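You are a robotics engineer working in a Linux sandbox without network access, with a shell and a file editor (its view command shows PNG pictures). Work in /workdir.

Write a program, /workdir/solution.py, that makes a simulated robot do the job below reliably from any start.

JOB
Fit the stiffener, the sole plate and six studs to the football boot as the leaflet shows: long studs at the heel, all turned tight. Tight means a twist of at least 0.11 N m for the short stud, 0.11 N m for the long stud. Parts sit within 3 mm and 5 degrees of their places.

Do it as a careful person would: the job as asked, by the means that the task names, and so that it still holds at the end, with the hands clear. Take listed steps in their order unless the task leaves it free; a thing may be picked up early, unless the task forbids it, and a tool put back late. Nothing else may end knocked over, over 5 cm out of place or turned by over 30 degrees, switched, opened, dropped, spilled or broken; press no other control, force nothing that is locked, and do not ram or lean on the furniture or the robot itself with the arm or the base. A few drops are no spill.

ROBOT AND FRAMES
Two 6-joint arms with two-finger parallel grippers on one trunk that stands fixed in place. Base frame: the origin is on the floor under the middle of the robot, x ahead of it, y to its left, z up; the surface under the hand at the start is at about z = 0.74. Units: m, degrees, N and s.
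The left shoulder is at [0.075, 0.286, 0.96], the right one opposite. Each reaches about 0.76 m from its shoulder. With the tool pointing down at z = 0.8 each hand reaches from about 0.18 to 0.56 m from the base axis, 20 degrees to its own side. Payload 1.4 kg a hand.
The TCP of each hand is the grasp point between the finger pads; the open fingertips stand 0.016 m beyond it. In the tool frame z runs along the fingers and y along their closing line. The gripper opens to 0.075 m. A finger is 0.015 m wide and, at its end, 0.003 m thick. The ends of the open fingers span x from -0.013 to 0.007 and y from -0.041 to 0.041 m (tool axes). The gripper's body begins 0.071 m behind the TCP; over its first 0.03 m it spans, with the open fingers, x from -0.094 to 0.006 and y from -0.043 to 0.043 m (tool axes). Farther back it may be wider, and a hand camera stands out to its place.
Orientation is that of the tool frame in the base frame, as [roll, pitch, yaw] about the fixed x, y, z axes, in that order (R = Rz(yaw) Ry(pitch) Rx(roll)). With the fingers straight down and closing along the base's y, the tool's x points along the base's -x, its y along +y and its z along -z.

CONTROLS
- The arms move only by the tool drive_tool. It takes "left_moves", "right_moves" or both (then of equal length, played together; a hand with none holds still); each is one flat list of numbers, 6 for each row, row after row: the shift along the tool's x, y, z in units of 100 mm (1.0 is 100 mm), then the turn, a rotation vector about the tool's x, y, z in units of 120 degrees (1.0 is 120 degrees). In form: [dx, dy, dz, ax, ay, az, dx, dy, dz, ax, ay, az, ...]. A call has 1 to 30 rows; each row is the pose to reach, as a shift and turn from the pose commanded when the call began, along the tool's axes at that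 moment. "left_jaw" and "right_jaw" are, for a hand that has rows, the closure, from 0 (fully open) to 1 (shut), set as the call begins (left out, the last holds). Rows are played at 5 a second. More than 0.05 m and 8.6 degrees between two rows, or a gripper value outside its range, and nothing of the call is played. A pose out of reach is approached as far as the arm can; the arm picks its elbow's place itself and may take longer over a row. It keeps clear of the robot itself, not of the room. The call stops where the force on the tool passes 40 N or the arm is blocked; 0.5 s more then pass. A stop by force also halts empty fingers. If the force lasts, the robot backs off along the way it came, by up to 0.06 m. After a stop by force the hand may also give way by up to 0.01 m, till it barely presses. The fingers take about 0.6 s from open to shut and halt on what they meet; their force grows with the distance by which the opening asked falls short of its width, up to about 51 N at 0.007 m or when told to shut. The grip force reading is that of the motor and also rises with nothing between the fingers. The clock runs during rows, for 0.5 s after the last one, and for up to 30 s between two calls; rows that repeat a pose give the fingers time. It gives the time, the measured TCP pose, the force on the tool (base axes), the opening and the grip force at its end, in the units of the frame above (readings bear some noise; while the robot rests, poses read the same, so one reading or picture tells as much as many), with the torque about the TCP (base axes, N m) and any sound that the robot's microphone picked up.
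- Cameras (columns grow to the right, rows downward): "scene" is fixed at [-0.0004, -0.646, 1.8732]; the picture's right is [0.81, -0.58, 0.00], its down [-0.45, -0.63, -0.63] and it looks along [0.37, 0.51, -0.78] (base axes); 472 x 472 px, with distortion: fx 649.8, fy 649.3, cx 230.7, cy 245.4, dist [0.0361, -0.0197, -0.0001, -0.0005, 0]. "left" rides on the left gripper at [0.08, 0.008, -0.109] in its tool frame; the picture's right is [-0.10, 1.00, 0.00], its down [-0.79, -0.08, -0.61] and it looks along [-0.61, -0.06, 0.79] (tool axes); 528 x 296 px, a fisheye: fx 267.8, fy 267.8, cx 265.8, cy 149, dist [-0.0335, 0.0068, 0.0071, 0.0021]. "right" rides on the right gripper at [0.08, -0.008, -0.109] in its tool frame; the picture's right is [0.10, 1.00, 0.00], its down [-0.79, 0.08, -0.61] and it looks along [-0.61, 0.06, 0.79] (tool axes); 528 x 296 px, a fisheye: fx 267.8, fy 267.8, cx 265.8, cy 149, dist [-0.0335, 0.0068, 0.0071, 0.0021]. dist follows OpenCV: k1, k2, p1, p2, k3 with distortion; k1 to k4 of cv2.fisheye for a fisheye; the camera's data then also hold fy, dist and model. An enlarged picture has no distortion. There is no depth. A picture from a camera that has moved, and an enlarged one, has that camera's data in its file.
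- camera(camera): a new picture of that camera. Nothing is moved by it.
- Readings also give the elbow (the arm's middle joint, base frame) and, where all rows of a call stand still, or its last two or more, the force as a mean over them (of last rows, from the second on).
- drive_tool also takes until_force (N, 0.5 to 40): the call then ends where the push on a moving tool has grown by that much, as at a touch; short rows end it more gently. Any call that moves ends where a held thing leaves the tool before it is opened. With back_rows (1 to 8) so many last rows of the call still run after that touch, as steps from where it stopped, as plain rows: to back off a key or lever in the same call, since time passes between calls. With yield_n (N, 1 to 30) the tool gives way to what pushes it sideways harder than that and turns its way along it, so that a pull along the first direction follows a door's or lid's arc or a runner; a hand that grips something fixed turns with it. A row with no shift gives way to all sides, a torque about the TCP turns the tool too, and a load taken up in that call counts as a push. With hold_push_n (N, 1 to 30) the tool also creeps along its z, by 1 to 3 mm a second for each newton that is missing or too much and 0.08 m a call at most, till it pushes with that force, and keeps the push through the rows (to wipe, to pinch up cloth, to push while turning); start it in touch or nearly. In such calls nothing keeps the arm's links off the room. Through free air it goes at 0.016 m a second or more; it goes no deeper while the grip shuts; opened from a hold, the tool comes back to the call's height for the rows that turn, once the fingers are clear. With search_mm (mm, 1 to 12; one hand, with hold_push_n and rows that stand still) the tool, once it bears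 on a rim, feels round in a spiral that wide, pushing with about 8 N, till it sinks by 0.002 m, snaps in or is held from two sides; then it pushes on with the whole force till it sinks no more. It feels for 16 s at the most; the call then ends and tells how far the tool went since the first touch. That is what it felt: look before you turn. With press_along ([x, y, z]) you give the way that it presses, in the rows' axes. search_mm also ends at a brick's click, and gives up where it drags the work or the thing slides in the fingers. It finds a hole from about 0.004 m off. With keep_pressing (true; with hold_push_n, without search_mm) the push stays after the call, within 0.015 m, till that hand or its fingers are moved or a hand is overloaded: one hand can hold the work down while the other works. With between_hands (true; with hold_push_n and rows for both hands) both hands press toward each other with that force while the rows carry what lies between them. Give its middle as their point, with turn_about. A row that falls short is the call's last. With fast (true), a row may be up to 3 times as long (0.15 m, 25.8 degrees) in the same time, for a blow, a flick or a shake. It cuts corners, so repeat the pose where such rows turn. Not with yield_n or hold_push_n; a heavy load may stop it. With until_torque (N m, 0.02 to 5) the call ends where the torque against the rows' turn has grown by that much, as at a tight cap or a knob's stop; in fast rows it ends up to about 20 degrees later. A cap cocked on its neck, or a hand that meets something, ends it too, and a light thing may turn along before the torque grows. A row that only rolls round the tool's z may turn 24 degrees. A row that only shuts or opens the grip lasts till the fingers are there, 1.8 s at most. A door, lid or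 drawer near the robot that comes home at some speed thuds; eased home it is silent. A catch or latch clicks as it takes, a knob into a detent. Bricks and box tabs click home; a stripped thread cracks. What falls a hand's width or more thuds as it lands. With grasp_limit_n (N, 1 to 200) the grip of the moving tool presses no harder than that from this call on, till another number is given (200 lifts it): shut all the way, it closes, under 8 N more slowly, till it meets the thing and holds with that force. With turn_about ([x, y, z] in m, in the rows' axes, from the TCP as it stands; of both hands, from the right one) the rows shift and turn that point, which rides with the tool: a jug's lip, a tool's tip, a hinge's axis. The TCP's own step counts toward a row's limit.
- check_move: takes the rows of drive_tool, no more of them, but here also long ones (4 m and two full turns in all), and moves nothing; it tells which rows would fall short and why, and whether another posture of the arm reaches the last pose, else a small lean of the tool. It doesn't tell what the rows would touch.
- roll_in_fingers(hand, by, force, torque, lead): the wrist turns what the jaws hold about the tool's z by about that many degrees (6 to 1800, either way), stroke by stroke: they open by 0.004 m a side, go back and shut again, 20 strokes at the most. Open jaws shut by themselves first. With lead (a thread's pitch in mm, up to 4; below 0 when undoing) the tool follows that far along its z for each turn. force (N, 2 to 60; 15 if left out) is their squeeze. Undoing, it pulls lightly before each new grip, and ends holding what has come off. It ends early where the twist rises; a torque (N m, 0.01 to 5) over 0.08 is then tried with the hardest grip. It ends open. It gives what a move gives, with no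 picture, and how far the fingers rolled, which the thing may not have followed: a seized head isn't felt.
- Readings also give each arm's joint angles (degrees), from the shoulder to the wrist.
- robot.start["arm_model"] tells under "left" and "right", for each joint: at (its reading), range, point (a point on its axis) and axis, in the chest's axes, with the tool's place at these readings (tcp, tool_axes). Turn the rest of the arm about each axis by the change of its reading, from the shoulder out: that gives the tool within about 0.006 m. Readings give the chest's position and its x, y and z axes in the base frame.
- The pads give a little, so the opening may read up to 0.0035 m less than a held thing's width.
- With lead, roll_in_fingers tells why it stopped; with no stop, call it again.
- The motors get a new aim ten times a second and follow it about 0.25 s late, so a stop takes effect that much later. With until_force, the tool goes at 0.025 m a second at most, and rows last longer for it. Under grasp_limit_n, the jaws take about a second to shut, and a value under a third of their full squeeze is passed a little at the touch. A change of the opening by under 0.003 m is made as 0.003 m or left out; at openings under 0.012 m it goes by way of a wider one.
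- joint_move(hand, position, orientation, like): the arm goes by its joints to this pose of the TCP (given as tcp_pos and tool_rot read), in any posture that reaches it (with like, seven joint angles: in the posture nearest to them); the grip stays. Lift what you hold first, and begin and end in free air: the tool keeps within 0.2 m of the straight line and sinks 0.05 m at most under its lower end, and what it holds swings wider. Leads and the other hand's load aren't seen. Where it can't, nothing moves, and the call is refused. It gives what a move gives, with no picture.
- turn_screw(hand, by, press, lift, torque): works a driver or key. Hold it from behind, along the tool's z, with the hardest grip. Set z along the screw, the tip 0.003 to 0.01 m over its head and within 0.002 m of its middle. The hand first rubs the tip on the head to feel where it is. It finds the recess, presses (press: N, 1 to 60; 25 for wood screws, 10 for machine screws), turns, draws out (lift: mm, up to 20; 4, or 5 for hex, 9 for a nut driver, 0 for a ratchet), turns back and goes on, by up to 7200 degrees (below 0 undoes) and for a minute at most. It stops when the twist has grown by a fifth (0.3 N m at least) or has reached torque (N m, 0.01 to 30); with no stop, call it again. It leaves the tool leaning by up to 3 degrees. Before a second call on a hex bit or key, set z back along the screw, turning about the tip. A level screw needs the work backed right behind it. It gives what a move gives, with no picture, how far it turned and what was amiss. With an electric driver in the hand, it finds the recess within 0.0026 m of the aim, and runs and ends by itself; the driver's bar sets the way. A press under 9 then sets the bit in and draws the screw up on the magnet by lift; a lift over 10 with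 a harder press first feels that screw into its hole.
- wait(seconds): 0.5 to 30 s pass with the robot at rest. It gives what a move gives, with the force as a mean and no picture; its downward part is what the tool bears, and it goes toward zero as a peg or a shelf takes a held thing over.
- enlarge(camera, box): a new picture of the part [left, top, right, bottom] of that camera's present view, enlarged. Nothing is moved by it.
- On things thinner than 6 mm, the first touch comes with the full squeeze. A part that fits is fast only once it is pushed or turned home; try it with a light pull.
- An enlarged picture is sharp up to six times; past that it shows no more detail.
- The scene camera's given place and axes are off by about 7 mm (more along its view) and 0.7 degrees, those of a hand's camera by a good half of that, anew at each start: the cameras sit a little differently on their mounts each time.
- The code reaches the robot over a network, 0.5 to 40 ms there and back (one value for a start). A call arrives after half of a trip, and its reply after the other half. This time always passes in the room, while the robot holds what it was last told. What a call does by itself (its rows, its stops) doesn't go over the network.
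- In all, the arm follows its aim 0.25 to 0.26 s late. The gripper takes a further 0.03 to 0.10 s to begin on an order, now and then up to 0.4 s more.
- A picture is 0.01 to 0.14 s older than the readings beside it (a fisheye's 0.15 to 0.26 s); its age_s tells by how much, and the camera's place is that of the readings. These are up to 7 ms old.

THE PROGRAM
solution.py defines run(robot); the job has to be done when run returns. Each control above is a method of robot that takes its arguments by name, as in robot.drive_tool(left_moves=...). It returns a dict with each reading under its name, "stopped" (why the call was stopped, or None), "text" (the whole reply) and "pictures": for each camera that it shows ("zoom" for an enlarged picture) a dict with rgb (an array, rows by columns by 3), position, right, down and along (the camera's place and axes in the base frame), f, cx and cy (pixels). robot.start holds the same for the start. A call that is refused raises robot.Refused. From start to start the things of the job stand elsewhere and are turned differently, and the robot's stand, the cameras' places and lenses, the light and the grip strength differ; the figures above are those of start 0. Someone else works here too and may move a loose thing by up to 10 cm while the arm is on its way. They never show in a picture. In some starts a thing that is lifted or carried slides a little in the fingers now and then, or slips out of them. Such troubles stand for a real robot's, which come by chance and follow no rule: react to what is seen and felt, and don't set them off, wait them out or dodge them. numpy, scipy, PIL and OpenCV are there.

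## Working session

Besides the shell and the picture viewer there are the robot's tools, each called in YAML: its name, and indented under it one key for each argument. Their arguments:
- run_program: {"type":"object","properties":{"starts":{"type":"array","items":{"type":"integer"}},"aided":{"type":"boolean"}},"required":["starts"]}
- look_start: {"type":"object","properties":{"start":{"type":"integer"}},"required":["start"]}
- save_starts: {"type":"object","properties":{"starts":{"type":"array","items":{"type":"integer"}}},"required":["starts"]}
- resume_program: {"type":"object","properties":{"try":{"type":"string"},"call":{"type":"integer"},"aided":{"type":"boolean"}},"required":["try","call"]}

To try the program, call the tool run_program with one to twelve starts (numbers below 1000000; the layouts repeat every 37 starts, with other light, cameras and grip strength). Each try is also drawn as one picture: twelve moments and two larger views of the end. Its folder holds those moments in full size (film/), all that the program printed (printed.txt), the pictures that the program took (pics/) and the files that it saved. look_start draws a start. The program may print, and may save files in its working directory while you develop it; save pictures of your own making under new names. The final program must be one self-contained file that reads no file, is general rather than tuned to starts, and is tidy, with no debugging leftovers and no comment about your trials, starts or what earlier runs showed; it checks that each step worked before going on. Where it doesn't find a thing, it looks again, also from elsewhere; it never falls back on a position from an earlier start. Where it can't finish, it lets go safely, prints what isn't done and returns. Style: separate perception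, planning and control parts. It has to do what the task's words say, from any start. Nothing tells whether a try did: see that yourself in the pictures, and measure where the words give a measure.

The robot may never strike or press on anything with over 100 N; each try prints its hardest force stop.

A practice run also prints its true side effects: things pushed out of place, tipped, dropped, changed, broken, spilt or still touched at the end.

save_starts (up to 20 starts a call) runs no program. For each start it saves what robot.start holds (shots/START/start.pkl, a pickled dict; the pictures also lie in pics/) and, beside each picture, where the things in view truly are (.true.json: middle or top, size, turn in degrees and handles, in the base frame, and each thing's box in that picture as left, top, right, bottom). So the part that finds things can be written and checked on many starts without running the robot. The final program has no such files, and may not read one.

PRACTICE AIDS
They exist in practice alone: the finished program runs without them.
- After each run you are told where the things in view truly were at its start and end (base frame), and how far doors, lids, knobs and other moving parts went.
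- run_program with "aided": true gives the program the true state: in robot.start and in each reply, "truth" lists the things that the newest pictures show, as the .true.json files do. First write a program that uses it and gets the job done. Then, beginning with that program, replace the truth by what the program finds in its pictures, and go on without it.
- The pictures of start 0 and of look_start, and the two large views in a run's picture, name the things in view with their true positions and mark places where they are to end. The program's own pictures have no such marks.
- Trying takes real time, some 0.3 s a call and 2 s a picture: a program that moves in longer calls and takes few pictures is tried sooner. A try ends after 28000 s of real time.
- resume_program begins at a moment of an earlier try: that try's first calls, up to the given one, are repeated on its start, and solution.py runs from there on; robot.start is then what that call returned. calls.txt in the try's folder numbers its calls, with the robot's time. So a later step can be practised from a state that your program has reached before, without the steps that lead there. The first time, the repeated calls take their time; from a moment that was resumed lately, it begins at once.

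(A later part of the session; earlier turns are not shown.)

run_program:
  starts: [6,17,18,19,22,24,26,27,28,29,32,33]

```text
start 6: the program ran to its end; ended at 603 s after 494 calls; force stops 0; side effects: none; picture: runs/039_start6/film.png
truly, at the start (base frame, m): stiffener middle [0.574, 0.193, 0.746], turned -98.0 degrees; sole plate middle [0.439, 0.285, 0.746], turned -77.0 degrees; short stud middle [0.394, -0.172, 0.763], turned -120.0 degrees; short stud middle [0.344, -0.259, 0.763], turned -120.0 degrees; short stud middle [0.438, -0.197, 0.763], turned -120.0 degrees; short stud middle [0.413, -0.241, 0.763], turned -120.0 degrees; long stud middle [0.369, -0.215, 0.765], turned -120.0 degrees; long stud middle [0.387, -0.284, 0.765], turned -120.0 degrees; stud block middle [0.391, -0.228, 0.749], turned -120.0 degrees
truly, at the end (base frame, m): stiffener middle [0.53, 0.032, 0.869], turned -91.0 degrees; sole plate middle [0.531, 0.0, 0.871], turned -90.0 degrees; short stud middle [0.51, -0.088, 0.879], turned -140.0 degrees; short stud middle [0.557, -0.088, 0.879], turned 158.0 degrees; short stud middle [0.502, -0.034, 0.879], turned -134.0 degrees; short stud middle [0.558, -0.034, 0.879], turned -136.0 degrees; long stud middle [0.549, 0.1, 0.881], turned -65.0 degrees; long stud middle [0.511, 0.1, 0.881], turned -123.0 degrees; stud block middle [0.39, -0.228, 0.749], turned -120.0 degrees
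All parts are fitted and tight.

start 17: the program ran to its end; ended at 687 s after 537 calls; force stops 0; side effects: none; picture: runs/039_start17/film.png
truly, at the start (base frame, m): stiffener middle [0.7, 0.251, 0.746], turned -114.0 degrees; sole plate middle [0.478, 0.3, 0.746], turned -102.0 degrees; short stud middle [0.484, -0.209, 0.763], turned -90.0 degrees; short stud middle [0.485, -0.309, 0.763], turned -90.0 degrees; short stud middle [0.534, -0.208, 0.763], turned -90.0 degrees; short stud middle [0.535, -0.258, 0.763], turned -90.0 degrees; long stud middle [0.485, -0.259, 0.765], turned -90.0 degrees; long stud middle [0.535, -0.308, 0.765], turned -90.0 degrees; stud block middle [0.51, -0.258, 0.749], turned -90.0 degrees
truly, at the end (base frame, m): stiffener middle [0.531, 0.032, 0.869], turned 90.0 degrees; sole plate middle [0.531, -0.001, 0.871], turned -90.0 degrees; short stud middle [0.558, -0.034, 0.879], turned -137.0 degrees; short stud middle [0.557, -0.088, 0.879], turned -81.0 degrees; short stud middle [0.502, -0.034, 0.879], turned -133.0 degrees; short stud middle [0.51, -0.088, 0.879], turned -79.0 degrees; long stud middle [0.549, 0.1, 0.881], turned -65.0 degrees; long stud middle [0.511, 0.1, 0.881], turned -64.0 degrees; stud block middle [0.509, -0.258, 0.749], turned -90.0 degrees
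Trouble: the left camera doesn't see the sole plate where it should be.
All parts are fitted and tight.

start 18: the program ran to its end; ended at 1019 s after 753 calls; force stops 1, the hardest at 40 N; side effects: none; picture: runs/039_start18/film.png
truly, at the start (base frame, m): stiffener middle [0.6, 0.3, 0.746], turned -96.0 degrees; sole plate middle [0.462, 0.28, 0.746], turned -115.0 degrees; short stud middle [0.43, -0.282, 0.763], turned -56.0 degrees; short stud middle [0.485, -0.365, 0.763], turned -56.0 degrees; short stud middle [0.471, -0.254, 0.763], turned -56.0 degrees; short stud middle [0.499, -0.296, 0.763], turned -56.0 degrees; long stud middle [0.457, -0.323, 0.765], turned -56.0 degrees; long stud middle [0.527, -0.337, 0.765], turned -56.0 degrees; stud block middle [0.478, -0.309, 0.749], turned -56.0 degrees
truly, at the end (base frame, m): stiffener middle [0.53, 0.032, 0.869], turned 90.0 degrees; sole plate middle [0.531, -0.001, 0.871], turned -90.0 degrees; short stud middle [0.557, -0.088, 0.879], turned -21.0 degrees; short stud middle [0.51, -0.088, 0.879], turned -19.0 degrees; short stud middle [0.558, -0.034, 0.879], turned -77.0 degrees; short stud middle [0.502, -0.034, 0.879], turned -13.0 degrees; long stud middle [0.549, 0.1, 0.881], turned -5.0 degrees; long stud middle [0.511, 0.1, 0.881], turned -2.0 degrees; stud block middle [0.478, -0.309, 0.749], turned -56.0 degrees
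Trouble: the sole plate has slid far in the fingers.
Trouble: the right arm was stopped (stopped in row 2 (right hand): the force on the tool passed its limit at 40 N (the readings are from after the stop); the commanded pose is now the measured one).
All parts are fitted and tight.

start 19: the program ran to its end; ended at 611 s after 479 calls; force stops 0; side effects: none; picture: runs/039_start19/film.png
truly, at the start (base frame, m): stiffener middle [0.597, 0.203, 0.746], turned -78.0 degrees; sole plate middle [0.426, 0.332, 0.746], turned -109.0 degrees; short stud middle [0.371, -0.141, 0.763], turned -76.0 degrees; short stud middle [0.396, -0.237, 0.763], turned -76.0 degrees; short stud middle [0.42, -0.128, 0.763], turned -76.0 degrees; short stud middle [0.432, -0.177, 0.763], turned -76.0 degrees; long stud middle [0.384, -0.189, 0.765], turned -76.0 degrees; long stud middle [0.444, -0.225, 0.765], turned -76.0 degrees; stud block middle [0.408, -0.183, 0.749], turned -76.0 degrees
truly, at the end (base frame, m): stiffener middle [0.53, 0.033, 0.869], turned -90.0 degrees; sole plate middle [0.531, 0.001, 0.871], turned -90.0 degrees; short stud middle [0.558, -0.034, 0.879], turned -137.0 degrees; short stud middle [0.557, -0.088, 0.879], turned -83.0 degrees; short stud middle [0.502, -0.034, 0.879], turned -74.0 degrees; short stud middle [0.51, -0.088, 0.879], turned -80.0 degrees; long stud middle [0.549, 0.1, 0.881], turned -67.0 degrees; long stud middle [0.511, 0.1, 0.881], turned -64.0 degrees; stud block middle [0.407, -0.183, 0.749], turned -76.0 degrees
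Trouble: the left camera doesn't see the sole plate where it should be.
All parts are fitted and tight.

start 22: the program ran to its end; ended at 803 s after 631 calls; force stops 0; side effects: none; picture: runs/039_start22/film.png
truly, at the start (base frame, m): stiffener middle [0.648, 0.287, 0.746], turned -105.0 degrees; sole plate middle [0.492, 0.318, 0.746], turned -80.0 degrees; short stud middle [0.409, -0.267, 0.763], turned -60.0 degrees; short stud middle [0.459, -0.354, 0.763], turned -60.0 degrees; short stud middle [0.452, -0.242, 0.763], turned -60.0 degrees; short stud middle [0.477, -0.285, 0.763], turned -60.0 degrees; long stud middle [0.434, -0.31, 0.765], turned -60.0 degrees; long stud middle [0.503, -0.328, 0.765], turned -60.0 degrees; stud block middle [0.456, -0.298, 0.749], turned -60.0 degrees
truly, at the end (base frame, m): stiffener middle [0.531, 0.032, 0.869], turned 90.0 degrees; sole plate middle [0.531, 0.0, 0.871], turned -90.0 degrees; short stud middle [0.557, -0.088, 0.879], turned -83.0 degrees; short stud middle [0.51, -0.088, 0.879], turned -20.0 degrees; short stud middle [0.558, -0.034, 0.879], turned -77.0 degrees; short stud middle [0.502, -0.034, 0.879], turned -14.0 degrees; long stud middle [0.549, 0.1, 0.881], turned -4.0 degrees; long stud middle [0.511, 0.1, 0.881], turned -4.0 degrees; stud block middle [0.456, -0.298, 0.749], turned -60.0 degrees
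Trouble: the left camera doesn't see the sole plate where it should be.
All parts are fitted and tight.

start 24: the program ran to its end; ended at 951 s after 789 calls; force stops 2, the hardest at 40 N; side effects: none; picture: runs/039_start24/film.png
truly, at the start (base frame, m): stiffener middle [0.699, 0.304, 0.746], turned -117.0 degrees; sole plate middle [0.458, 0.272, 0.746], turned -103.0 degrees; short stud middle [0.439, -0.26, 0.763], turned -58.0 degrees; short stud middle [0.492, -0.345, 0.763], turned -58.0 degrees; short stud middle [0.481, -0.234, 0.763], turned -58.0 degrees; short stud middle [0.508, -0.276, 0.763], turned -58.0 degrees; long stud middle [0.465, -0.303, 0.765], turned -58.0 degrees; long stud middle [0.534, -0.318, 0.765], turned -58.0 degrees; stud block middle [0.487, -0.289, 0.749], turned -58.0 degrees
truly, at the end (base frame, m): stiffener middle [0.53, 0.032, 0.869], turned 90.0 degrees; sole plate middle [0.531, -0.001, 0.871], turned -90.0 degrees; short stud middle [0.557, -0.088, 0.879], turned -32.0 degrees; short stud middle [0.492, -0.345, 0.763], turned -58.0 degrees; short stud middle [0.481, -0.235, 0.763], turned -68.0 degrees; short stud middle [0.508, -0.276, 0.763], turned -58.0 degrees; long stud middle [0.466, -0.303, 0.765], turned -58.0 degrees; long stud middle [0.534, -0.318, 0.765], turned -58.0 degrees; stud block middle [0.487, -0.289, 0.749], turned -58.0 degrees
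 a stud has slid in the fingers.
Trouble: the right arm was stopped (stopped in row 7 (right hand): the force on the tool passed its limit at 40 N (the readings are from after the stop); the commanded pose is now the measured one).
Trouble: the right arm was stopped (stopped in row 6 (right hand): the force on the tool passed its limit at 40 N (the readings are from after the stop); the commanded pose is now the measured one).
Trouble: a stud doesn't take in its thread.
Trouble: a stud has slid in the fingers.
Trouble: a stud doesn't take in its thread.
Not done: the short stud no. 1, the short stud no. 2, the short stud no. 3, the short stud no. 4, the long stud no. 5, the long stud no. 6.

start 26: the program ran to its end; ended at 641 s after 517 calls; force stops 0; side effects: none; picture: runs/039_start26/film.png
truly, at the start (base frame, m): stiffener middle [0.555, 0.275, 0.746], turned -109.0 degrees; sole plate middle [0.425, 0.299, 0.746], turned -105.0 degrees; short stud middle [0.422, -0.23, 0.763], turned -123.0 degrees; short stud middle [0.367, -0.314, 0.763], turned -123.0 degrees; short stud middle [0.464, -0.258, 0.763], turned -123.0 degrees; short stud middle [0.436, -0.3, 0.763], turned -123.0 degrees; long stud middle [0.394, -0.272, 0.765], turned -123.0 degrees; long stud middle [0.409, -0.341, 0.765], turned -123.0 degrees; stud block middle [0.415, -0.286, 0.749], turned -123.0 degrees
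truly, at the end (base frame, m): stiffener middle [0.53, 0.032, 0.869], turned 90.0 degrees; sole plate middle [0.531, 0.0, 0.871], turned -90.0 degrees; short stud middle [0.558, -0.034, 0.879], turned -137.0 degrees; short stud middle [0.557, -0.088, 0.879], turned -82.0 degrees; short stud middle [0.502, -0.034, 0.879], turned -134.0 degrees; short stud middle [0.51, -0.088, 0.879], turned -80.0 degrees; long stud middle [0.549, 0.1, 0.881], turned -66.0 degrees; long stud middle [0.511, 0.1, 0.881], turned -63.0 degrees; stud block middle [0.415, -0.286, 0.749], turned -124.0 degrees
All parts are fitted and tight.

start 27: the program ran to its end; ended at 572 s after 458 calls; force stops 0; side effects: none; picture: runs/039_start27/film.png
truly, at the start (base frame, m): stiffener middle [0.523, 0.22, 0.746], turned -98.0 degrees; sole plate middle [0.412, 0.314, 0.746], turned -97.0 degrees; short stud middle [0.407, -0.183, 0.763], turned -56.0 degrees; short stud middle [0.463, -0.266, 0.763], turned -56.0 degrees; short stud middle [0.449, -0.155, 0.763], turned -56.0 degrees; short stud middle [0.477, -0.196, 0.763], turned -56.0 degrees; long stud middle [0.435, -0.224, 0.765], turned -56.0 degrees; long stud middle [0.505, -0.238, 0.765], turned -56.0 degrees; stud block middle [0.456, -0.21, 0.749], turned -56.0 degrees
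truly, at the end (base frame, m): stiffener middle [0.53, 0.032, 0.869], turned -90.0 degrees; sole plate middle [0.53, 0.0, 0.871], turned -90.0 degrees; short stud middle [0.557, -0.088, 0.879], turned -82.0 degrees; short stud middle [0.558, -0.034, 0.879], turned -16.0 degrees; short stud middle [0.51, -0.088, 0.879], turned -79.0 degrees; short stud middle [0.502, -0.034, 0.879], turned -75.0 degrees; long stud middle [0.549, 0.1, 0.881], turned -65.0 degrees; long stud middle [0.511, 0.1, 0.881], turned -64.0 degrees; stud block middle [0.456, -0.21, 0.749], turned -56.0 degrees
All parts are fitted and tight.

start 28: the program ran to its end; ended at 577 s after 459 calls; force stops 0; side effects: none; picture: runs/039_start28/film.png
truly, at the start (base frame, m): stiffener middle [0.58, 0.29, 0.746], turned -76.0 degrees; sole plate middle [0.39, 0.186, 0.746], turned -70.0 degrees; short stud middle [0.399, -0.171, 0.763], turned -53.0 degrees; short stud middle [0.459, -0.25, 0.763], turned -53.0 degrees; short stud middle [0.438, -0.14, 0.763], turned -53.0 degrees; short stud middle [0.469, -0.18, 0.763], turned -53.0 degrees; long stud middle [0.429, -0.211, 0.765], turned -53.0 degrees; long stud middle [0.499, -0.22, 0.765], turned -53.0 degrees; stud block middle [0.449, -0.195, 0.749], turned -53.0 degrees
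truly, at the end (base frame, m): stiffener middle [0.531, 0.032, 0.869], turned -90.0 degrees; sole plate middle [0.532, -0.001, 0.871], turned -90.0 degrees; short stud middle [0.557, -0.088, 0.879], turned -82.0 degrees; short stud middle [0.558, -0.034, 0.879], turned -16.0 degrees; short stud middle [0.51, -0.088, 0.879], turned -19.0 degrees; short stud middle [0.502, -0.034, 0.879], turned -134.0 degrees; long stud middle [0.549, 0.1, 0.881], turned -65.0 degrees; long stud middle [0.511, 0.1, 0.881], turned -64.0 degrees; stud block middle [0.448, -0.196, 0.749], turned -53.0 degrees
All parts are fitted and tight.

start 29: the program ran to its end; ended at 864 s after 662 calls; force stops 0; side effects: none; picture: runs/039_start29/film.png
truly, at the start (base frame, m): stiffener middle [0.642, 0.294, 0.746], turned -124.0 degrees; sole plate middle [0.483, 0.286, 0.746], turned -82.0 degrees; short stud middle [0.347, -0.125, 0.763], turned -53.0 degrees; short stud middle [0.408, -0.205, 0.763], turned -53.0 degrees; short stud middle [0.387, -0.095, 0.763], turned -53.0 degrees; short stud middle [0.417, -0.135, 0.763], turned -53.0 degrees; long stud middle [0.377, -0.165, 0.765], turned -53.0 degrees; long stud middle [0.448, -0.175, 0.765], turned -53.0 degrees; stud block middle [0.397, -0.15, 0.749], turned -53.0 degrees
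truly, at the end (base frame, m): stiffener middle [0.531, 0.031, 0.869], turned 90.0 degrees; sole plate middle [0.531, 0.0, 0.871], turned -90.0 degrees; short stud middle [0.557, -0.088, 0.879], turned -141.0 degrees; short stud middle [0.558, -0.034, 0.879], turned -75.0 degrees; short stud middle [0.51, -0.088, 0.879], turned -79.0 degrees; short stud middle [0.502, -0.034, 0.879], turned -73.0 degrees; long stud middle [0.549, 0.1, 0.881], turned -67.0 degrees; long stud middle [0.511, 0.1, 0.881], turned -63.0 degrees; stud block middle [0.397, -0.15, 0.749], turned -53.0 degrees
Trouble: the left camera doesn't see the stiffener where it should be.
All parts are fitted and tight.

start 32: the program ran to its end; ended at 587 s after 465 calls; force stops 1, the hardest at 71 N; side effects: none; picture: runs/039_start32/film.png
truly, at the start (base frame, m): stiffener middle [0.583, 0.3, 0.746], turned -107.0 degrees; sole plate middle [0.389, 0.283, 0.746], turned -112.0 degrees; short stud middle [0.378, -0.204, 0.763], turned -51.0 degrees; short stud middle [0.441, -0.282, 0.763], turned -51.0 degrees; short stud middle [0.417, -0.173, 0.763], turned -51.0 degrees; short stud middle [0.448, -0.212, 0.763], turned -51.0 degrees; long stud middle [0.41, -0.243, 0.765], turned -51.0 degrees; long stud middle [0.48, -0.25, 0.765], turned -51.0 degrees; stud block middle [0.429, -0.227, 0.749], turned -51.0 degrees
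truly, at the end (base frame, m): stiffener middle [0.53, 0.031, 0.869], turned 90.0 degrees; sole plate middle [0.531, -0.001, 0.871], turned -90.0 degrees; short stud middle [0.557, -0.088, 0.879], turned -82.0 degrees; short stud middle [0.51, -0.088, 0.879], turned -19.0 degrees; short stud middle [0.558, -0.034, 0.879], turned -78.0 degrees; short stud middle [0.502, -0.034, 0.879], turned -13.0 degrees; long stud middle [0.549, 0.1, 0.881], turned -65.0 degrees; long stud middle [0.511, 0.1, 0.881], turned -2.0 degrees; stud block middle [0.429, -0.227, 0.749], turned -51.0 degrees
All parts are fitted and tight.

start 33: the program ran to its end; ended at 661 s after 508 calls; force stops 0; side effects: none; picture: runs/039_start33/film.png
truly, at the start (base frame, m): stiffener middle [0.612, 0.308, 0.746], turned -71.0 degrees; sole plate middle [0.373, 0.293, 0.746], turned -80.0 degrees; short stud middle [0.375, -0.237, 0.763], turned -86.0 degrees; short stud middle [0.381, -0.337, 0.763], turned -86.0 degrees; short stud middle [0.425, -0.234, 0.763], turned -86.0 degrees; short stud middle [0.428, -0.284, 0.763], turned -86.0 degrees; long stud middle [0.378, -0.287, 0.765], turned -86.0 degrees; long stud middle [0.431, -0.334, 0.765], turned -86.0 degrees; stud block middle [0.403, -0.285, 0.749], turned -86.0 degrees
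truly, at the end (base frame, m): stiffener middle [0.531, 0.032, 0.869], turned -90.0 degrees; sole plate middle [0.531, -0.001, 0.871], turned -90.0 degrees; short stud middle [0.557, -0.088, 0.879], turned -81.0 degrees; short stud middle [0.558, -0.034, 0.879], turned -77.0 degrees; short stud middle [0.502, -0.034, 0.879], turned -73.0 degrees; short stud middle [0.51, -0.088, 0.879], turned -79.0 degrees; long stud middle [0.549, 0.1, 0.881], turned -3.0 degrees; long stud middle [0.511, 0.1, 0.881], turned -64.0 degrees; stud block middle [0.403, -0.285, 0.749], turned -87.0 degrees
Trouble: the left camera doesn't see the sole plate where it should be.
All parts are fitted and tight.
```

```bash
cd /workdir && ls && wc -l src/* && ls runs | tail -30 && cat build.sh brief.sh
```

```text
an1.pkl
an1.py
an10.py
an11.py
an12.py
an13.py
an14.py
an15.py
an16.py
an17.py
an2.py
an20.py
an21.py
an22.py
an23.py
an24.py
an25.py
an3.pkl
an3.py
an4.py
an5.py
an6.py
an7.py
an8.py
an9.py
base0.py
base1.py
boot_mean.npy
brief.sh
build.sh
common.py
dbg.py
devlib.py
ed.py
exp1.py
exp10.py
exp11.py
exp2.py
exp3.py
exp4.py
exp5.py
exp6.py
exp7.py
exp8.py
exp9.py
exp_b.py
exp_f.py
exp_g.py
full.py
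geo1.py
geofit.py
kin0.py
layouts.pkl
lib.py
models.py
mont.py
ov.py
pics
plate_mean.npy
plot.py
pm.py
rect.py
runs
short.py
shots
solution.py
src
src_031
src_035
start0
t1.py
t2.py
t3.py
t4.py
t5.py
t6.py
t7.py
t8.py
v
vis.py
  148 src/a_geometry.py
   81 src/b_shapes.py
  431 src/c_perception.py
  404 src/d_planning.py
  375 src/e_control.py
  519 src/f_job.py
 1958 total
035_start5
035_start6
035_start7
035_start9
036_start6
037_start12
037_start15
037_start17
037_start18
037_start19
037_start22
037_start24
037_start25
037_start26
037_start27
037_start5
037_start6
038_start6
039_start17
039_start18
039_start19
039_start22
039_start24
039_start26
039_start27
039_start28
039_start29
039_start32
039_start33
039_start6
#!/bin/bash
# usage: [CK=runs/.../ck_x.pkl] build.sh [extra files]  -> solution.py
cat src/[a-z]_*.py "$@" > solution.py
if [ -n "$CK" ]; then echo "STATE = '$(base64 -w0 $CK)'" >> solution.py; fi
python -c "import ast;ast.parse(open('solution.py').read())"
#!/bin/bash
# brief.sh run [from_t to_t]
d=$(ls -d runs/$1* | tail -1)
grep -v -E "back c|turned c|calibrate|^  File|^    [a-z~^ ]*[(~^]|^$|      plate [01]|[rl] stud \[|sightings" $( [ -f $d/log.txt ] && echo $d/log.txt || echo $d/printed.txt) | awk -v a=${2:-0} -v b=${3:-99999} '{ if ($1+0>0) t=$1+0; if (t>=a && t<=b) print }' | sed -E 's/ F \[.*//; s/ lag \[[^]]*\]//' | cut -c1-${W:-170}
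```

```bash
cd /workdir && cat src/f_job.py
```

```text
# ====================================================================== the job

# What a hand carries: its pose in the hand, the tool's pose when it was taken, and the heading to set it with.
Load = namedtuple("Load", "name held origin heading")

# How far (mm and degrees along each axis) a thing may be from where it is expected.
LYING, STANDING_FAST, HELD = (5, 5, 4, 0.4, 0.4, 3), (2, 2, 2, 0.5, 0.5, 0.5), (4, 4, 3, 1.5, 1.5, 2)


class Job:
    def __init__(self, robot):
        self.robot = robot
        self.left, self.right = Arm(robot, "left"), Arm(robot, "right")
        self.left.partner, self.right.partner = self.right, self.left
        self.block, self.stock, self.fitted = None, {}, []
        self.last_seen = {STIFFENER.name: BASE["left"] + [0.54, 0, 0], PLATE.name: BASE["left"] + [0.38, 0, 0],
                          STUD_BLOCK.name: BASE["right"] + [0.4, 0.05, 0], BOOT.name: np.array([0.5, 0, SOLE_Z])}
        self.load, self.started, self.carried = None, None, set()

    def seen_by(self, arm, frame):
        """A pose known to the other arm, in this arm's terms; the boot is their common ground."""
        return arm.boot @ inverse(arm.partner.boot) @ frame

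    def other_hand(self, arm):
        other = arm.partner
        return [solid.moved(self.seen_by(arm, other.tool)) for solid in gripper_solids(other.gap)]

    def park(self, arm):
        outward = np.sign(BASE[arm.side][1])
        arm.travel(within_reach(arm.side, 15 * outward, 0.28, 1.0, 0, 10))

    # ---- finding things

    def spot(self, arm, thing, centre, half):
        """Looks for a thing round a place from where the camera is now."""
        unsure = 1.0 if len(arm.calibration.records) > 3 else 4.0
        hidden = arm.blockers([BOOT_BODY.moved(arm.boot)] if thing.level == TABLE_Z else [])
        for guess in likely_poses(arm.picture(), arm.camera, hidden, thing, centre, half):
            views = arm.close_ups(thing, guess, 25 * MM)
            sighting = arm.locate(views, thing.model, guess, (10, 10, 4 * unsure, 0.7 * unsure, 0.7 * unsure, 5), 18, 6)
            for _ in range(2):
                if sighting.support < 0.85:
                    spread = (10, 10, 2 * unsure, unsure, unsure, 5)
                    sighting = arm.locate(views, thing.model, sighting.pose, spread, 8, 2)
            note(arm, views, "spot " + thing.name, thing.model, sighting)
            if sighting.support > (0.45 if thing is BOOT else 0.83) and sighting.count > 25:
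                return sighting.pose
        return None

    def find(self, arm, thing):
        """Looks for a thing from one place after another, first round the place where it was last seen."""
        near = self.last_seen[thing.name]
        places = [BASE[arm.side] + rot_z(angle) @ [distance, 0, 0]
                  for angle in (0, -30, 30) for distance in (0.42, 0.58, 0.28)]
        for place in [near] + sorted(places, key=lambda place: norm(place[:2] - near[:2])):
            target = np.array([*place[:2], thing.level])
            height = 0.36 if thing is BOOT else 0.42
            arm.travel(overlook(arm.side, arm.calibration.mount(), target, height), gap=0.075)
            frame = None
            if thing.name in self.carried:
                frame = self.spot(arm, thing._replace(level=SOLE_Z), arm.boot[:3, 3], 0.17)
            if frame is None:
                frame = self.spot(arm, thing, target, 0.36)
            if frame is not None:
                self.last_seen[thing.name] = frame[:3, 3]
                return frame
        raise Trouble("the %s is not to be seen" % thing.name)

    def sight(self, arm, thing, frame, spread, reach_mm, turn=0, solids=(), details=()):
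        """Sights a thing near that pose, more widely if need be; details are places to enlarge as well."""
        for reach in (reach_mm, 2 * reach_mm + 4):
            views = arm.close_ups(thing, frame, (6 + reach) * MM)
            views += [arm.close_up([place], (25 + reach) * MM) for place in details]
            sighting = arm.locate(views, thing.model, frame, spread, reach, turn, solids)
            note(arm, views, thing.name, thing.model, sighting)
            if sighting.support > 0.6:
                return sighting
        raise Trouble("the %s camera doesn't see the %s where it should be" % (arm.side, thing.name))

    # ---- getting to know the arms

    def seat_camera(self, arm):
        """Finds from the fingertips where the camera sits on the hand."""
        views = [arm.close_up([carry(arm.tool, [0, side * arm.gap / 2, 8 * MM])], 15 * MM) for side in (-1, 1)]
        sighting = fingers_in(views, inverse(arm.calibration.mount()), arm.gap)
        log("fingers", sighting.support)
        if sighting.support > 0.7:
            arm.calibration.add_fingers(sighting)
        return sighting.support > 0.7

    def calibrate(self, arm):
        """Looks at the boot from many postures to learn how the arm's readings err."""
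        outward = np.sign(BASE[arm.side][1])
        for angle in (15, 0, 30):
            arm.travel(within_reach(arm.side, angle * outward, 0.28, 1.0, 0, angle / 3), gap=0.075)
            if self.seat_camera(arm):
                break
        else:
            raise Trouble("the %s camera doesn't see its fingers" % arm.side)
        boot = self.find(arm, BOOT)
        for inward, aside, height, swing, pitch in (
                (0.09, 0.03, 0.09, 0, 28), (0.05, 0.05, 0.06, 45, 33), (0.05, 0.05, 0.06, -45, 33),
                (0, 0, 0.04, -30, 46), (0, 0, 0.04, 30, 46), (0, 0.08, 0.04, 0, 40), (0.01, -0.06, 0.04, 0, 48),
                (0.07, 0.04, 0.07, 20, 25), (0.02, 0.05, 0.03, -20, 38), (0.03, 0.0, 0.04, 10, 42)):
            place = np.array([boot[0, 3] - inward, boot[1, 3] + aside * outward, SOLE_Z + height])
            angle, distance = polar(arm.side, corner_pose(place, 0, 0))[:2]
            arm.move(within_reach(arm.side, angle, distance, place[2], swing, pitch, 4))
            new = len(arm.calibration.records) < 3
            views = arm.close_ups(BOOT, boot, (15 if new else 5) * MM)
            sighting = arm.locate(views, boot_model, boot, (10, 10, 10, 4, 4, 4), 25 if new else 8, 4 if new else 1)
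            for _ in range(2):
                if sighting.support < 0.75:
                    sighting = arm.locate(views, boot_model, sighting.pose, (10, 10, 10, 4, 4, 4), 15, 2)
            note(arm, views, "calibrate", boot_model, sighting)
            if sighting.support > 0.55:
                arm.calibration.add_boot(arm.q, arm.torques, arm.slack,
                                         sighting._replace(pose=inverse(arm.camera) @ sighting.pose))
                boot = arm.boot
        log("calibration", arm.calibration.values, "misfit", np.sqrt(np.mean(arm.calibration._misfit(arm.calibration.values)[34:] ** 2)), arm.lag)
        if len(arm.calibration.records) < 5:
            raise Trouble("the %s camera doesn't see the boot well" % arm.side)
        self.park(arm)

    # ---- the stiffener and the plate

    def rake(self, arm, part):
        """Draws a far stiffener nearer by one end."""
        first, last = raking_poses(arm.side, part)
        arm.travel(backed_off(arm.side, first, 0.035), gap=0.0)
        first, last = raking_poses(arm.side, self.sight(arm, STIFFENER, part, LYING, 12, 5).pose)
        arm.move(backed_off(arm.side, first, 0.018), pace=0.3)
        arm.settle(first, within=1.5, degrees=3)
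        arm.move(*[shift(*(last - first)[:3, 3] * share) @ first for share in (0.25, 0.5, 0.75, 1)], pace=0.2)
        arm.move(shift(z=0.03) @ last)

    def take(self, arm, thing, part, grasp):
        """Grips a part that lies on the table and lifts it."""
        tool, gap, width = grasp
        grip = inverse(part) @ tool
        arm.travel(backed_off(arm.side, tool, 0.035), gap=gap)
        part = self.sight(arm, thing, part, LYING, 14, 4).pose
        arm.move(shift(z=0.009) @ part @ grip, pace=0.3)
        for _ in range(3):
            arm.settle(part @ grip, within=0.8, degrees=2, tries=6)
            part = self.sight(arm, thing, part, (4, 4, 1.5, 0.4, 0.4, 3), 3, 1).pose
            if not arm.correction(part @ grip, FINGER_CORNER, 1.5, 1.2, 3).any():
                break
        arm.grip(0.0, 200, rows=6)
        log("gap", arm.gap)
        if not width - 4 * MM < arm.gap < width + 1.5 * MM:
            arm.withdraw(gap, 0.03)
            raise Trouble("the fingers missed the %s" % thing.name)
        tool = arm.tool
        part = level(corner_of(tool), wrap(heading_of(tool) - yaw_of(part), 90)) @ shift(*-corner_of(tool)) @ part
        if abs(wrap(heading_of(tool) - yaw_of(part))) > 90 and thing.period == 180:
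            part = part @ pose(rot_z(180))
        self.load = Load(thing.name, inverse(tool) @ part, tool, None)
        self.carried.add(thing.name)
        arm.move(*[raised(arm.side, tool, corner_of(tool)[2] + height, -2) for height in (0.015, 0.04)], pace=0.3)
        if on_boot(part):
            self.park(arm)

    def let_go(self, arm):
        """Notes that the hand's load stays where the hand is."""
        self.last_seen[self.load.name], self.load = corner_of(arm.tool), None

    def put_down(self, arm, tool):
        """Takes the held part to that pose of the tool and lets it go."""
        arm.travel(backed_off(arm.side, tool, 0.012), pace=0.6)
        arm.settle(backed_off(arm.side, tool, 0.007), within=0.8, height=1.5, degrees=3, tries=6)
        arm.lower(0.011)
        self.let_go(arm)
        arm.withdraw(arm.gap + 0.018, 0.035)

    def check_hold(self, arm, thing):
        """Sees how the part lies in the hand, where it may have slid or swung between the pads."""
        views = arm.close_ups(thing, arm.tool @ self.load.held, 20 * MM)
        for swing in (0, 5, -5, 11, -11, 18, -18):
            guess = arm.tool @ pose(rot_y(swing), FINGER_CORNER) @ shift(*-FINGER_CORNER) @ self.load.held
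            sighting = arm.locate(views, thing.model, guess, (5, 5, 3, 3, 3, 3), 10, 4)
            note(arm, views, thing.name, thing.model, sighting)
            if sighting.support > 0.75:
                log("hold", offset(self.load.held, inverse(arm.tool) @ sighting.pose))
                self.load = self.load._replace(held=inverse(arm.tool) @ sighting.pose)
                return self.load.held
        raise Trouble("the %s has slid far in the fingers" % thing.name)

    def watch_boot(self, watcher, target, heading, elevation, tools):
        """Stations the other arm's camera beside the poses of the hand at work."""
        watcher.travel(watching_pose(watcher.side, watcher.calibration.mount(), carry(watcher.boot, target),
                                     heading, elevation, [self.seen_by(watcher, tool) for tool in tools]), gap=0.075)
        watcher.relax()

    def sight_laying(self, thing, boot, guess, part):
        """Where a part is on the boot; boot is the right arm's sighting, part about where the left arm has it.

        The left camera helps with the stiffener; the plate hides the boot from it.
        """
        left, right = self.left, self.right
        seen = self.sight(right, thing, boot.pose @ guess, HELD, 3, 1, self.other_hand(right))
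        sightings = [relative(seen, boot, right.camera[:3, 3], 0.002)]
        if thing is STIFFENER:
            seen = self.sight(left, thing, part, HELD, 3, 1)
            below = seen.pose @ inverse(sightings[0].pose)
            below = self.sight(left, BOOT, level(below[:3, 3], yaw_of(left.boot)), STANDING_FAST, 4, 0,
                               [solid.moved(seen.pose) for solid in (FLANGE, RIB)])
            sightings.append(relative(seen, below, left.camera[:3, 3], 0.002))
        log("   sightings", [offset(guess, s.pose) for s in sightings])
        return fused(sightings)

    def lay(self, thing, seat, hover, heading, degrees):
        """Brings the held part to its seat on the boot, as the other arm's camera guides it, and lets it go."""
        arm, held = self.left, self.check_hold(self.left, thing)
        goal = arm.boot @ seat @ inverse(held)
        self.watch_boot(self.right, seat[:3, 3], heading, 38, [goal, shift(z=0.07) @ goal])
        under = BOOT if thing is STIFFENER else BOOT._replace(model=stiffened_boot_model)
        boot = self.sight(self.right, under, self.right.boot, STANDING_FAST, 4)
        arm.travel(backed_off(arm.side, goal, 0.035), pace=0.6)
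        held = self.check_hold(arm, thing)
        point, goal = held[:3, 3], arm.boot @ seat @ inverse(held)

        def look():
            """The part's offset from its seat, and the tool's pose that would seat it."""
            part = arm.tool @ held
            where = self.sight_laying(thing, boot, seat @ inverse(goal @ held) @ part, part)
            log("lay", offset(seat, where))
            return inverse(seat) @ where, part @ inverse(where) @ seat @ inverse(held)

        def above(lean):
            return level_as(backed_off(arm.side, goal, hover), arm.tool, point, lean)

        for _ in range(4):
            arm.move(backed_off(arm.side, goal, hover + 0.008), pace=0.3)
            for _ in range(6):
                arm.settle(above(1.5), point, 0.4, 1.5, degrees, tries=5)
                off, goal = look()
                if not arm.correction(above(2.2), point, 0.7, 2.5, 1.4 * degrees).any():
                    break
            arm.lower(off[2, 3] + 0.003)
            arm.press(3)
            log("pressed")
            off, goal = look()
            if is_seated(off):
                break
            arm.lower(-hover)
        else:
            raise Trouble("the %s doesn't go home" % thing.name)
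        part = arm.tool @ held
        self.let_go(arm)
        arm.withdraw(arm.gap + 0.02, 0.035)
        off = inverse(seat) @ self.sight_laying(thing, boot, seat @ off, part)
        log("let go", offset(np.eye(4), off))
        if not is_seated(off):
            raise Trouble("the %s has left its seat" % thing.name)

    def fit_stiffener(self):
        arm = self.left
        for _ in range(4):
            if self.load:
                break
            part = self.find(arm, STIFFENER)
            grasp = rib_grasp(arm.side, part, arm.boot)
            if grasp:
                self.take(arm, STIFFENER, part, grasp)
            else:
                self.rake(arm, part)
        if not self.load:
            raise Trouble("the stiffener stays out of reach")
        self.lay(STIFFENER, shift(*POCKET), 6 * MM, 25, 0.7)

    def fit_plate(self):
        arm = self.left
        for _ in range(4):
            if self.load:
                break
            part = self.find(arm, PLATE)
            grasp = lug_grasp(arm.side, part, arm.boot)
            if grasp:
                self.take(arm, PLATE, part, grasp)
            else:
                grasp, target = plate_shift(arm.side, part, arm.boot)
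                self.take(arm, PLATE, part, grasp)
                self.put_down(arm, target)
        if not self.load:
            raise Trouble("the sole plate stays out of reach")
        self.lay(PLATE, np.eye(4), 14 * MM, 55, 0.4)

    # ---- the studs

    def survey_block(self):
        arm = self.right
        for _ in range(2):
            self.block = self.find(arm, STUD_BLOCK)
            self.stock = stock_in(arm.close_ups(STUD_BLOCK, self.block)[0], inverse(arm.camera) @ self.block)
            log("stock", self.stock)
            if len(self.stock) + len(self.fitted) == len(HOLES):
                break

    def sight_stud_in_block(self, seat, reach_mm, turn):
        thing, stud = STUD_BLOCK._replace(model=stocked_block_model(self.stock)), shift(*BLOCK_SEATS[seat], BLOCK_TOP)
        self.block = self.sight(self.right, thing, self.block, LYING, reach_mm, turn,
                                details=[(self.block @ stud)[:3, 3]]).pose
        return self.block @ stud

    def take_stud(self, hole):
        """Takes the nearest stud of the right kind from the block."""
        arm, heel = self.right, HOLE_IS_HEEL[hole]
        if self.block is None:
            self.survey_block()
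        places = {seat: carry(self.block, [*BLOCK_SEATS[seat], BLOCK_TOP]) for seat in self.stock if self.stock[seat] == heel}
        if not places:
            raise Trouble("no %s stud is left in the block" % ("long" if heel else "short"))
        seat = min(places, key=lambda seat: norm(places[seat] - BASE[arm.side]))
        arm.travel(stud_hover(arm.side, places[seat], arm.boot), gap=0.034)
        stud = self.sight_stud_in_block(seat, 14, 4)
        views = [arm.close_up([carry(stud, [0, 0, 6 * MM])], 14 * MM)]
        close = arm.locate(views, stud_model(heel, hexagon=False), stud, (1, 1, 1, 0.2, 0.2, 0.01)).pose
        turn = pose(rot_z(hexagon_turn(views, inverse(arm.camera) @ close, heel, arm.blockers())))
        note(arm, views, "hex", stud_model(heel), Sighting(close @ turn, 0, 0, 0))
        pitch, heading, setting = stud_transfer(arm.side, stud @ turn, arm.boot @ stud_seat(hole), arm.boot)
        log("transfer", seat, pitch, heading, setting, "hex", yaw_of(turn))
        goal = corner_pose(carry(stud, [0, 0, STUD_GRIP_Z]), heading, pitch)
        arm.move(shift(z=0.03) @ goal, shift(z=0.012) @ goal, backed_off(arm.side, goal, 0.006), pace=0.4)
        for _ in range(5):
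            stud = self.sight_stud_in_block(seat, 3, 1)
            goal = corner_pose(carry(stud, [0, 0, STUD_GRIP_Z]), heading, pitch)
            log("approach", offset(level(corner_of(goal), heading), level(corner_of(arm.tool), heading_of(arm.tool))), pitch_of(arm.tool))
            if not arm.correction(goal, FINGER_CORNER, 1.1, 0.8, 3).any():
                break
            arm.settle(goal, within=0.8, height=0.6, degrees=3, tries=6)
        arm.grip(0.0, 200, rows=6)
        log("gap", arm.gap)
        if abs(arm.gap - STUD_FLATS + 0.5 * MM) > 0.9 * MM:
            arm.withdraw(0.034, 0.03)
            raise Trouble("the fingers didn't get a stud by its flats")
        tool = arm.tool
        aside = (corner_of(tool) - stud[:3, 3]) @ tool[:3, 1]
        stud = level(stud[:3, 3] + aside * tool[:3, 1], heading_of(tool))
        self.load = Load("stud", inverse(tool) @ stud, tool, setting)
        del self.stock[seat]
        arm.move(*[shift(z=height) @ tool for height in (0.01, 0.02, 0.04)], pace=0.3)

    def sight_stud(self, arm, hole, guess, reach_mm=3, spread=(1, 1, 1, 1.5, 1.5, 4)):
        """Where a stud is on the boot, as this camera sees it beside the plate's washers, and where the boot is."""
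        heel = HOLE_IS_HEEL[hole]
        near = HOLES[HOLE_IS_HEEL == heel]
        hidden = self.other_hand(arm) + studs_at([(arm.boot @ stud_seat(k), HOLE_IS_HEEL[k]) for k in self.fitted])
        views = [arm.close_up(carry(arm.boot, np.vstack([at_height(near, PLATE_TOP), guess[:3, 3] + 6 * MM * UP])), 15 * MM)]
        plate = arm.locate(views, plate_model, arm.boot, (2, 2, 2, 0.4, 0.4, 0.4), 4, 0,
                           hidden + studs_at([(arm.boot @ guess, heel)]), False)
        stud = arm.locate(views, stud_model(heel, thread=True), plate.pose @ guess, spread, reach_mm, 0, hidden, False)
        note(arm, views, "stud", together(stud_model(heel), placed(plate_model, inverse(stud.pose) @ plate.pose)), stud)
        log("      plate %.2f %d" % (plate.support, plate.count), offset(arm.boot, plate.pose), offset(stud_seat(hole), inverse(plate.pose) @ stud.pose))
        return relative(stud, plate, arm.camera[:3, 3], 0.03), plate.pose

    def sight_held_stud(self, hole):
        """Where the stud in the right hand is on the boot, as both cameras see it."""
        arm = self.right
        guess = inverse(arm.boot) @ arm.tool @ self.load.held
        own = self.sight_stud(arm, hole, guess)[0]
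        if own.support < 0.5:
            wider = self.sight_stud(arm, hole, guess, 9, (3, 3, 4, 8, 8, 4))[0]
            own = max(own, wider, key=lambda sighting: sighting.support)
        where = fused([own, self.sight_stud(self.left, hole, own.pose)[0]])
        slid = inverse(guess) @ where
        log("held", offset(stud_seat(hole), where), "slid", offset(guess, where))
        if norm(slid[:3, 3]) > 5 * MM or tilt_of(slid) > 5:
            self.load = self.load._replace(held=self.load.held @ slid)
            raise Trouble("a stud has slid in the fingers")
        return where

    def aim_stud(self, hole):
        """Brings the held stud's tip over the hole; gives its height above the insert."""
        arm, tip = self.right, np.array([0, 0, -THREAD_LENGTH])
        point = carry(self.load.held, tip)
        for _ in range(7):
            miss = np.r_[HOLES[hole], INSERT_TOP] - carry(self.sight_held_stud(hole), tip)
            goal = backed_off(arm.side, shift(*(arm.boot[:3, :3] @ miss)) @ arm.tool, 0.004)
            if not arm.correction(goal, point, 0.45, 2.0, 3).any():
                break
            arm.settle(goal, point, 0.3, 1.5, 3, tries=5)
        return -miss[2]

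    def start_stud(self, hole):
        """Sets the held stud into its thread, tries it with a light pull and lets it go."""
        arm, held, seat = self.right, self.load.held, stud_seat(hole)
        upright = level((arm.boot @ seat)[:3, 3], self.load.heading) @ inverse(held)
        arm.travel(backed_off(arm.side, upright, 0.035), pace=0.6)
        for _ in range(4):
            arm.move(backed_off(arm.side, shift(z=0.005) @ upright, 0.007), pace=0.3)
            arm.lower(self.aim_stud(hole) + 0.003)
            arm.press(4)
            log("pressed", "model", offset(seat, inverse(arm.boot) @ arm.tool @ held))
            arm.swing(arm.tool, (arm.tool @ held)[:3, 3], 0, -FIRST_TURN, 4)
            arm.relax()
            height = corner_of(arm.tool)[2]
            arm.lower(-0.01)
            log("pulled", (corner_of(arm.tool)[2] - height) * 1e3)
            if corner_of(arm.tool)[2] - height < 0.003 and is_started(inverse(seat) @ self.sight_held_stud(hole)):
                self.load, self.started = None, heading_of(arm.tool) - yaw_of(arm.boot)
                return arm.withdraw(0.03, 0.025)
        raise Trouble("a stud doesn't take in its thread")

    def stud_height(self, arm, hole, height):
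        """How high a started stud stands over the plate, and its seat as this arm finds it."""
        seat = stud_seat(hole)
        stud, boot = self.sight_stud(arm, hole, seat @ level(height * UP, self.started), 2, (0.3, 0.3, 1, 0.3, 0.3, 4))
        log("standing", offset(seat, stud.pose), height * 1e3)
        return float(np.clip((inverse(seat) @ stud.pose)[2, 3], 0, 3.5 * MM)), (boot @ seat)[:3, 3]

    def screw_home(self, arm, hole):
        """Runs a started stud in, stroke by stroke, and turns it tight."""
        seat = (arm.boot @ stud_seat(hole))[:3, 3]
        pitch, low = stroke_plan(arm.side, seat)
        heading = low + 10 + (self.started + yaw_of(arm.boot) - low - 10) % STROKE
        above = backed_off(arm.side, corner_pose(seat, heading, pitch), 0.028)
        if norm(corner_of(arm.tool) - corner_of(above)) > 0.02:
            arm.travel(above, gap=0.03)
        else:
            arm.move(above, pace=0.5, gap=0.03)
        height, seat = self.stud_height(arm, hole, 3 * MM)
        goal = corner_pose(seat + (height + TURNING_GRIP_Z) * UP, heading, pitch)
        arm.move(backed_off(arm.side, goal, 0.003), pace=0.3)
        arm.settle(goal, within=1.5, height=1.2, degrees=3, tries=5)
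        wrench = Wrench(arm, pitch, low, heading)
        for stroke in range(45):
            if stroke % 7 == 1:
                height, seat = self.stud_height(arm, hole, height)
            place = seat + (height + TURNING_GRIP_Z) * UP
            tight = wrench.stroke(place, wary=height < 1.2 * MM)
            self.started = heading_of(arm.tool) - yaw_of(arm.boot)
            if tight:
                arm.withdraw(0.03, 0.025)
                if self.stud_height(arm, hole, 0.0)[0] > 1.2 * MM:
                    raise Trouble("a stud is tight before it is down")
                return
            wrench.go_back(place)
            height = max(0.0, height - STROKE / 360 * THREAD_PITCH)
        raise Trouble("a stud doesn't get tight")

    def fit_stud(self, hole):
        arm = self.right
        if self.started is None:
            seat = arm.boot @ stud_seat(hole)
            ahead = bearing(arm.side, seat[:3, 3])
            self.watch_boot(self.left, stud_seat(hole)[:3, 3], -60, 27, [
                corner_pose(carry(seat, [0, 0, z]), ahead + swing, 40) for swing in (-35, 0, 35) for z in (0, 0.05)])
            if not self.load:
                self.take_stud(hole)
            checkpoint("held%d" % hole, self.robot, self)
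            self.start_stud(hole)
            checkpoint("started%d" % hole, self.robot, self)
        if HOLE_IS_HEEL[hole]:
            self.park(arm)
            arm = self.left
        self.screw_home(arm, hole)
        self.fitted.append(hole)
        self.started = None

    # ---- the whole

    def prepare(self):
        self.park(self.right)
        for arm in (self.left, self.right):
            if len(arm.calibration.records) < 5:
                self.calibrate(arm)

    def steps(self):
        studs = [("the %s stud no. %d" % ("long" if HOLE_IS_HEEL[hole] else "short", count + 1), partial(self.fit_stud, hole))
                 for count, hole in enumerate(STUD_ORDER)]
        return [("finding the boot", self.prepare), ("the stiffener", self.fit_stiffener),
                ("the sole plate", self.fit_plate)] + studs

    def recover(self, afresh):
        """Brings both hands clear after a trouble. A held part stays in its hand, unless it is to be taken afresh."""
        self.block = None
        carrier = self.right if self.load and self.load.name == "stud" else self.left
        if self.load:
            carrier.grip(0.0)
            if not carrier.holds:
                self.let_go(carrier)
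        for arm in sorted((self.left, self.right), key=lambda arm: corner_of(arm.tool)[2]):
            if not (self.load and arm is carrier):
                arm.grip(min(0.075, arm.gap + 0.018))
            self.park(arm)
        if afresh and carrier is self.left:
            self.put_back()

    def put_back(self):
        """Lays what is still held where it was taken."""
        for arm in (self.left, self.right):
            if self.load and arm.holds:
                self.put_down(arm, self.load.origin)

    def finish(self):
        for step in (self.put_back, partial(self.park, self.left), partial(self.park, self.right)):
            self.succeeds(step, 1)

    def succeeds(self, step, tries):
        for attempt in range(tries):
            try:
                if attempt:
                    self.recover(afresh=attempt % 2 == 0)
                step()
                return True
            except (Trouble, self.robot.Refused) as trouble:
                print("Trouble: %s." % trouble)
                snapshot(self)
        return False

    def carry_out(self, first=0):
        steps = self.steps()[first:]
        while steps and self.succeeds(steps[0][1], 6):
            steps.pop(0)
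            checkpoint("step%d" % (9 - len(steps)), self.robot, self)
        self.finish()
        print("Not done: %s." % ", ".join(name for name, _ in steps) if steps else "All parts are fitted and tight.")
```

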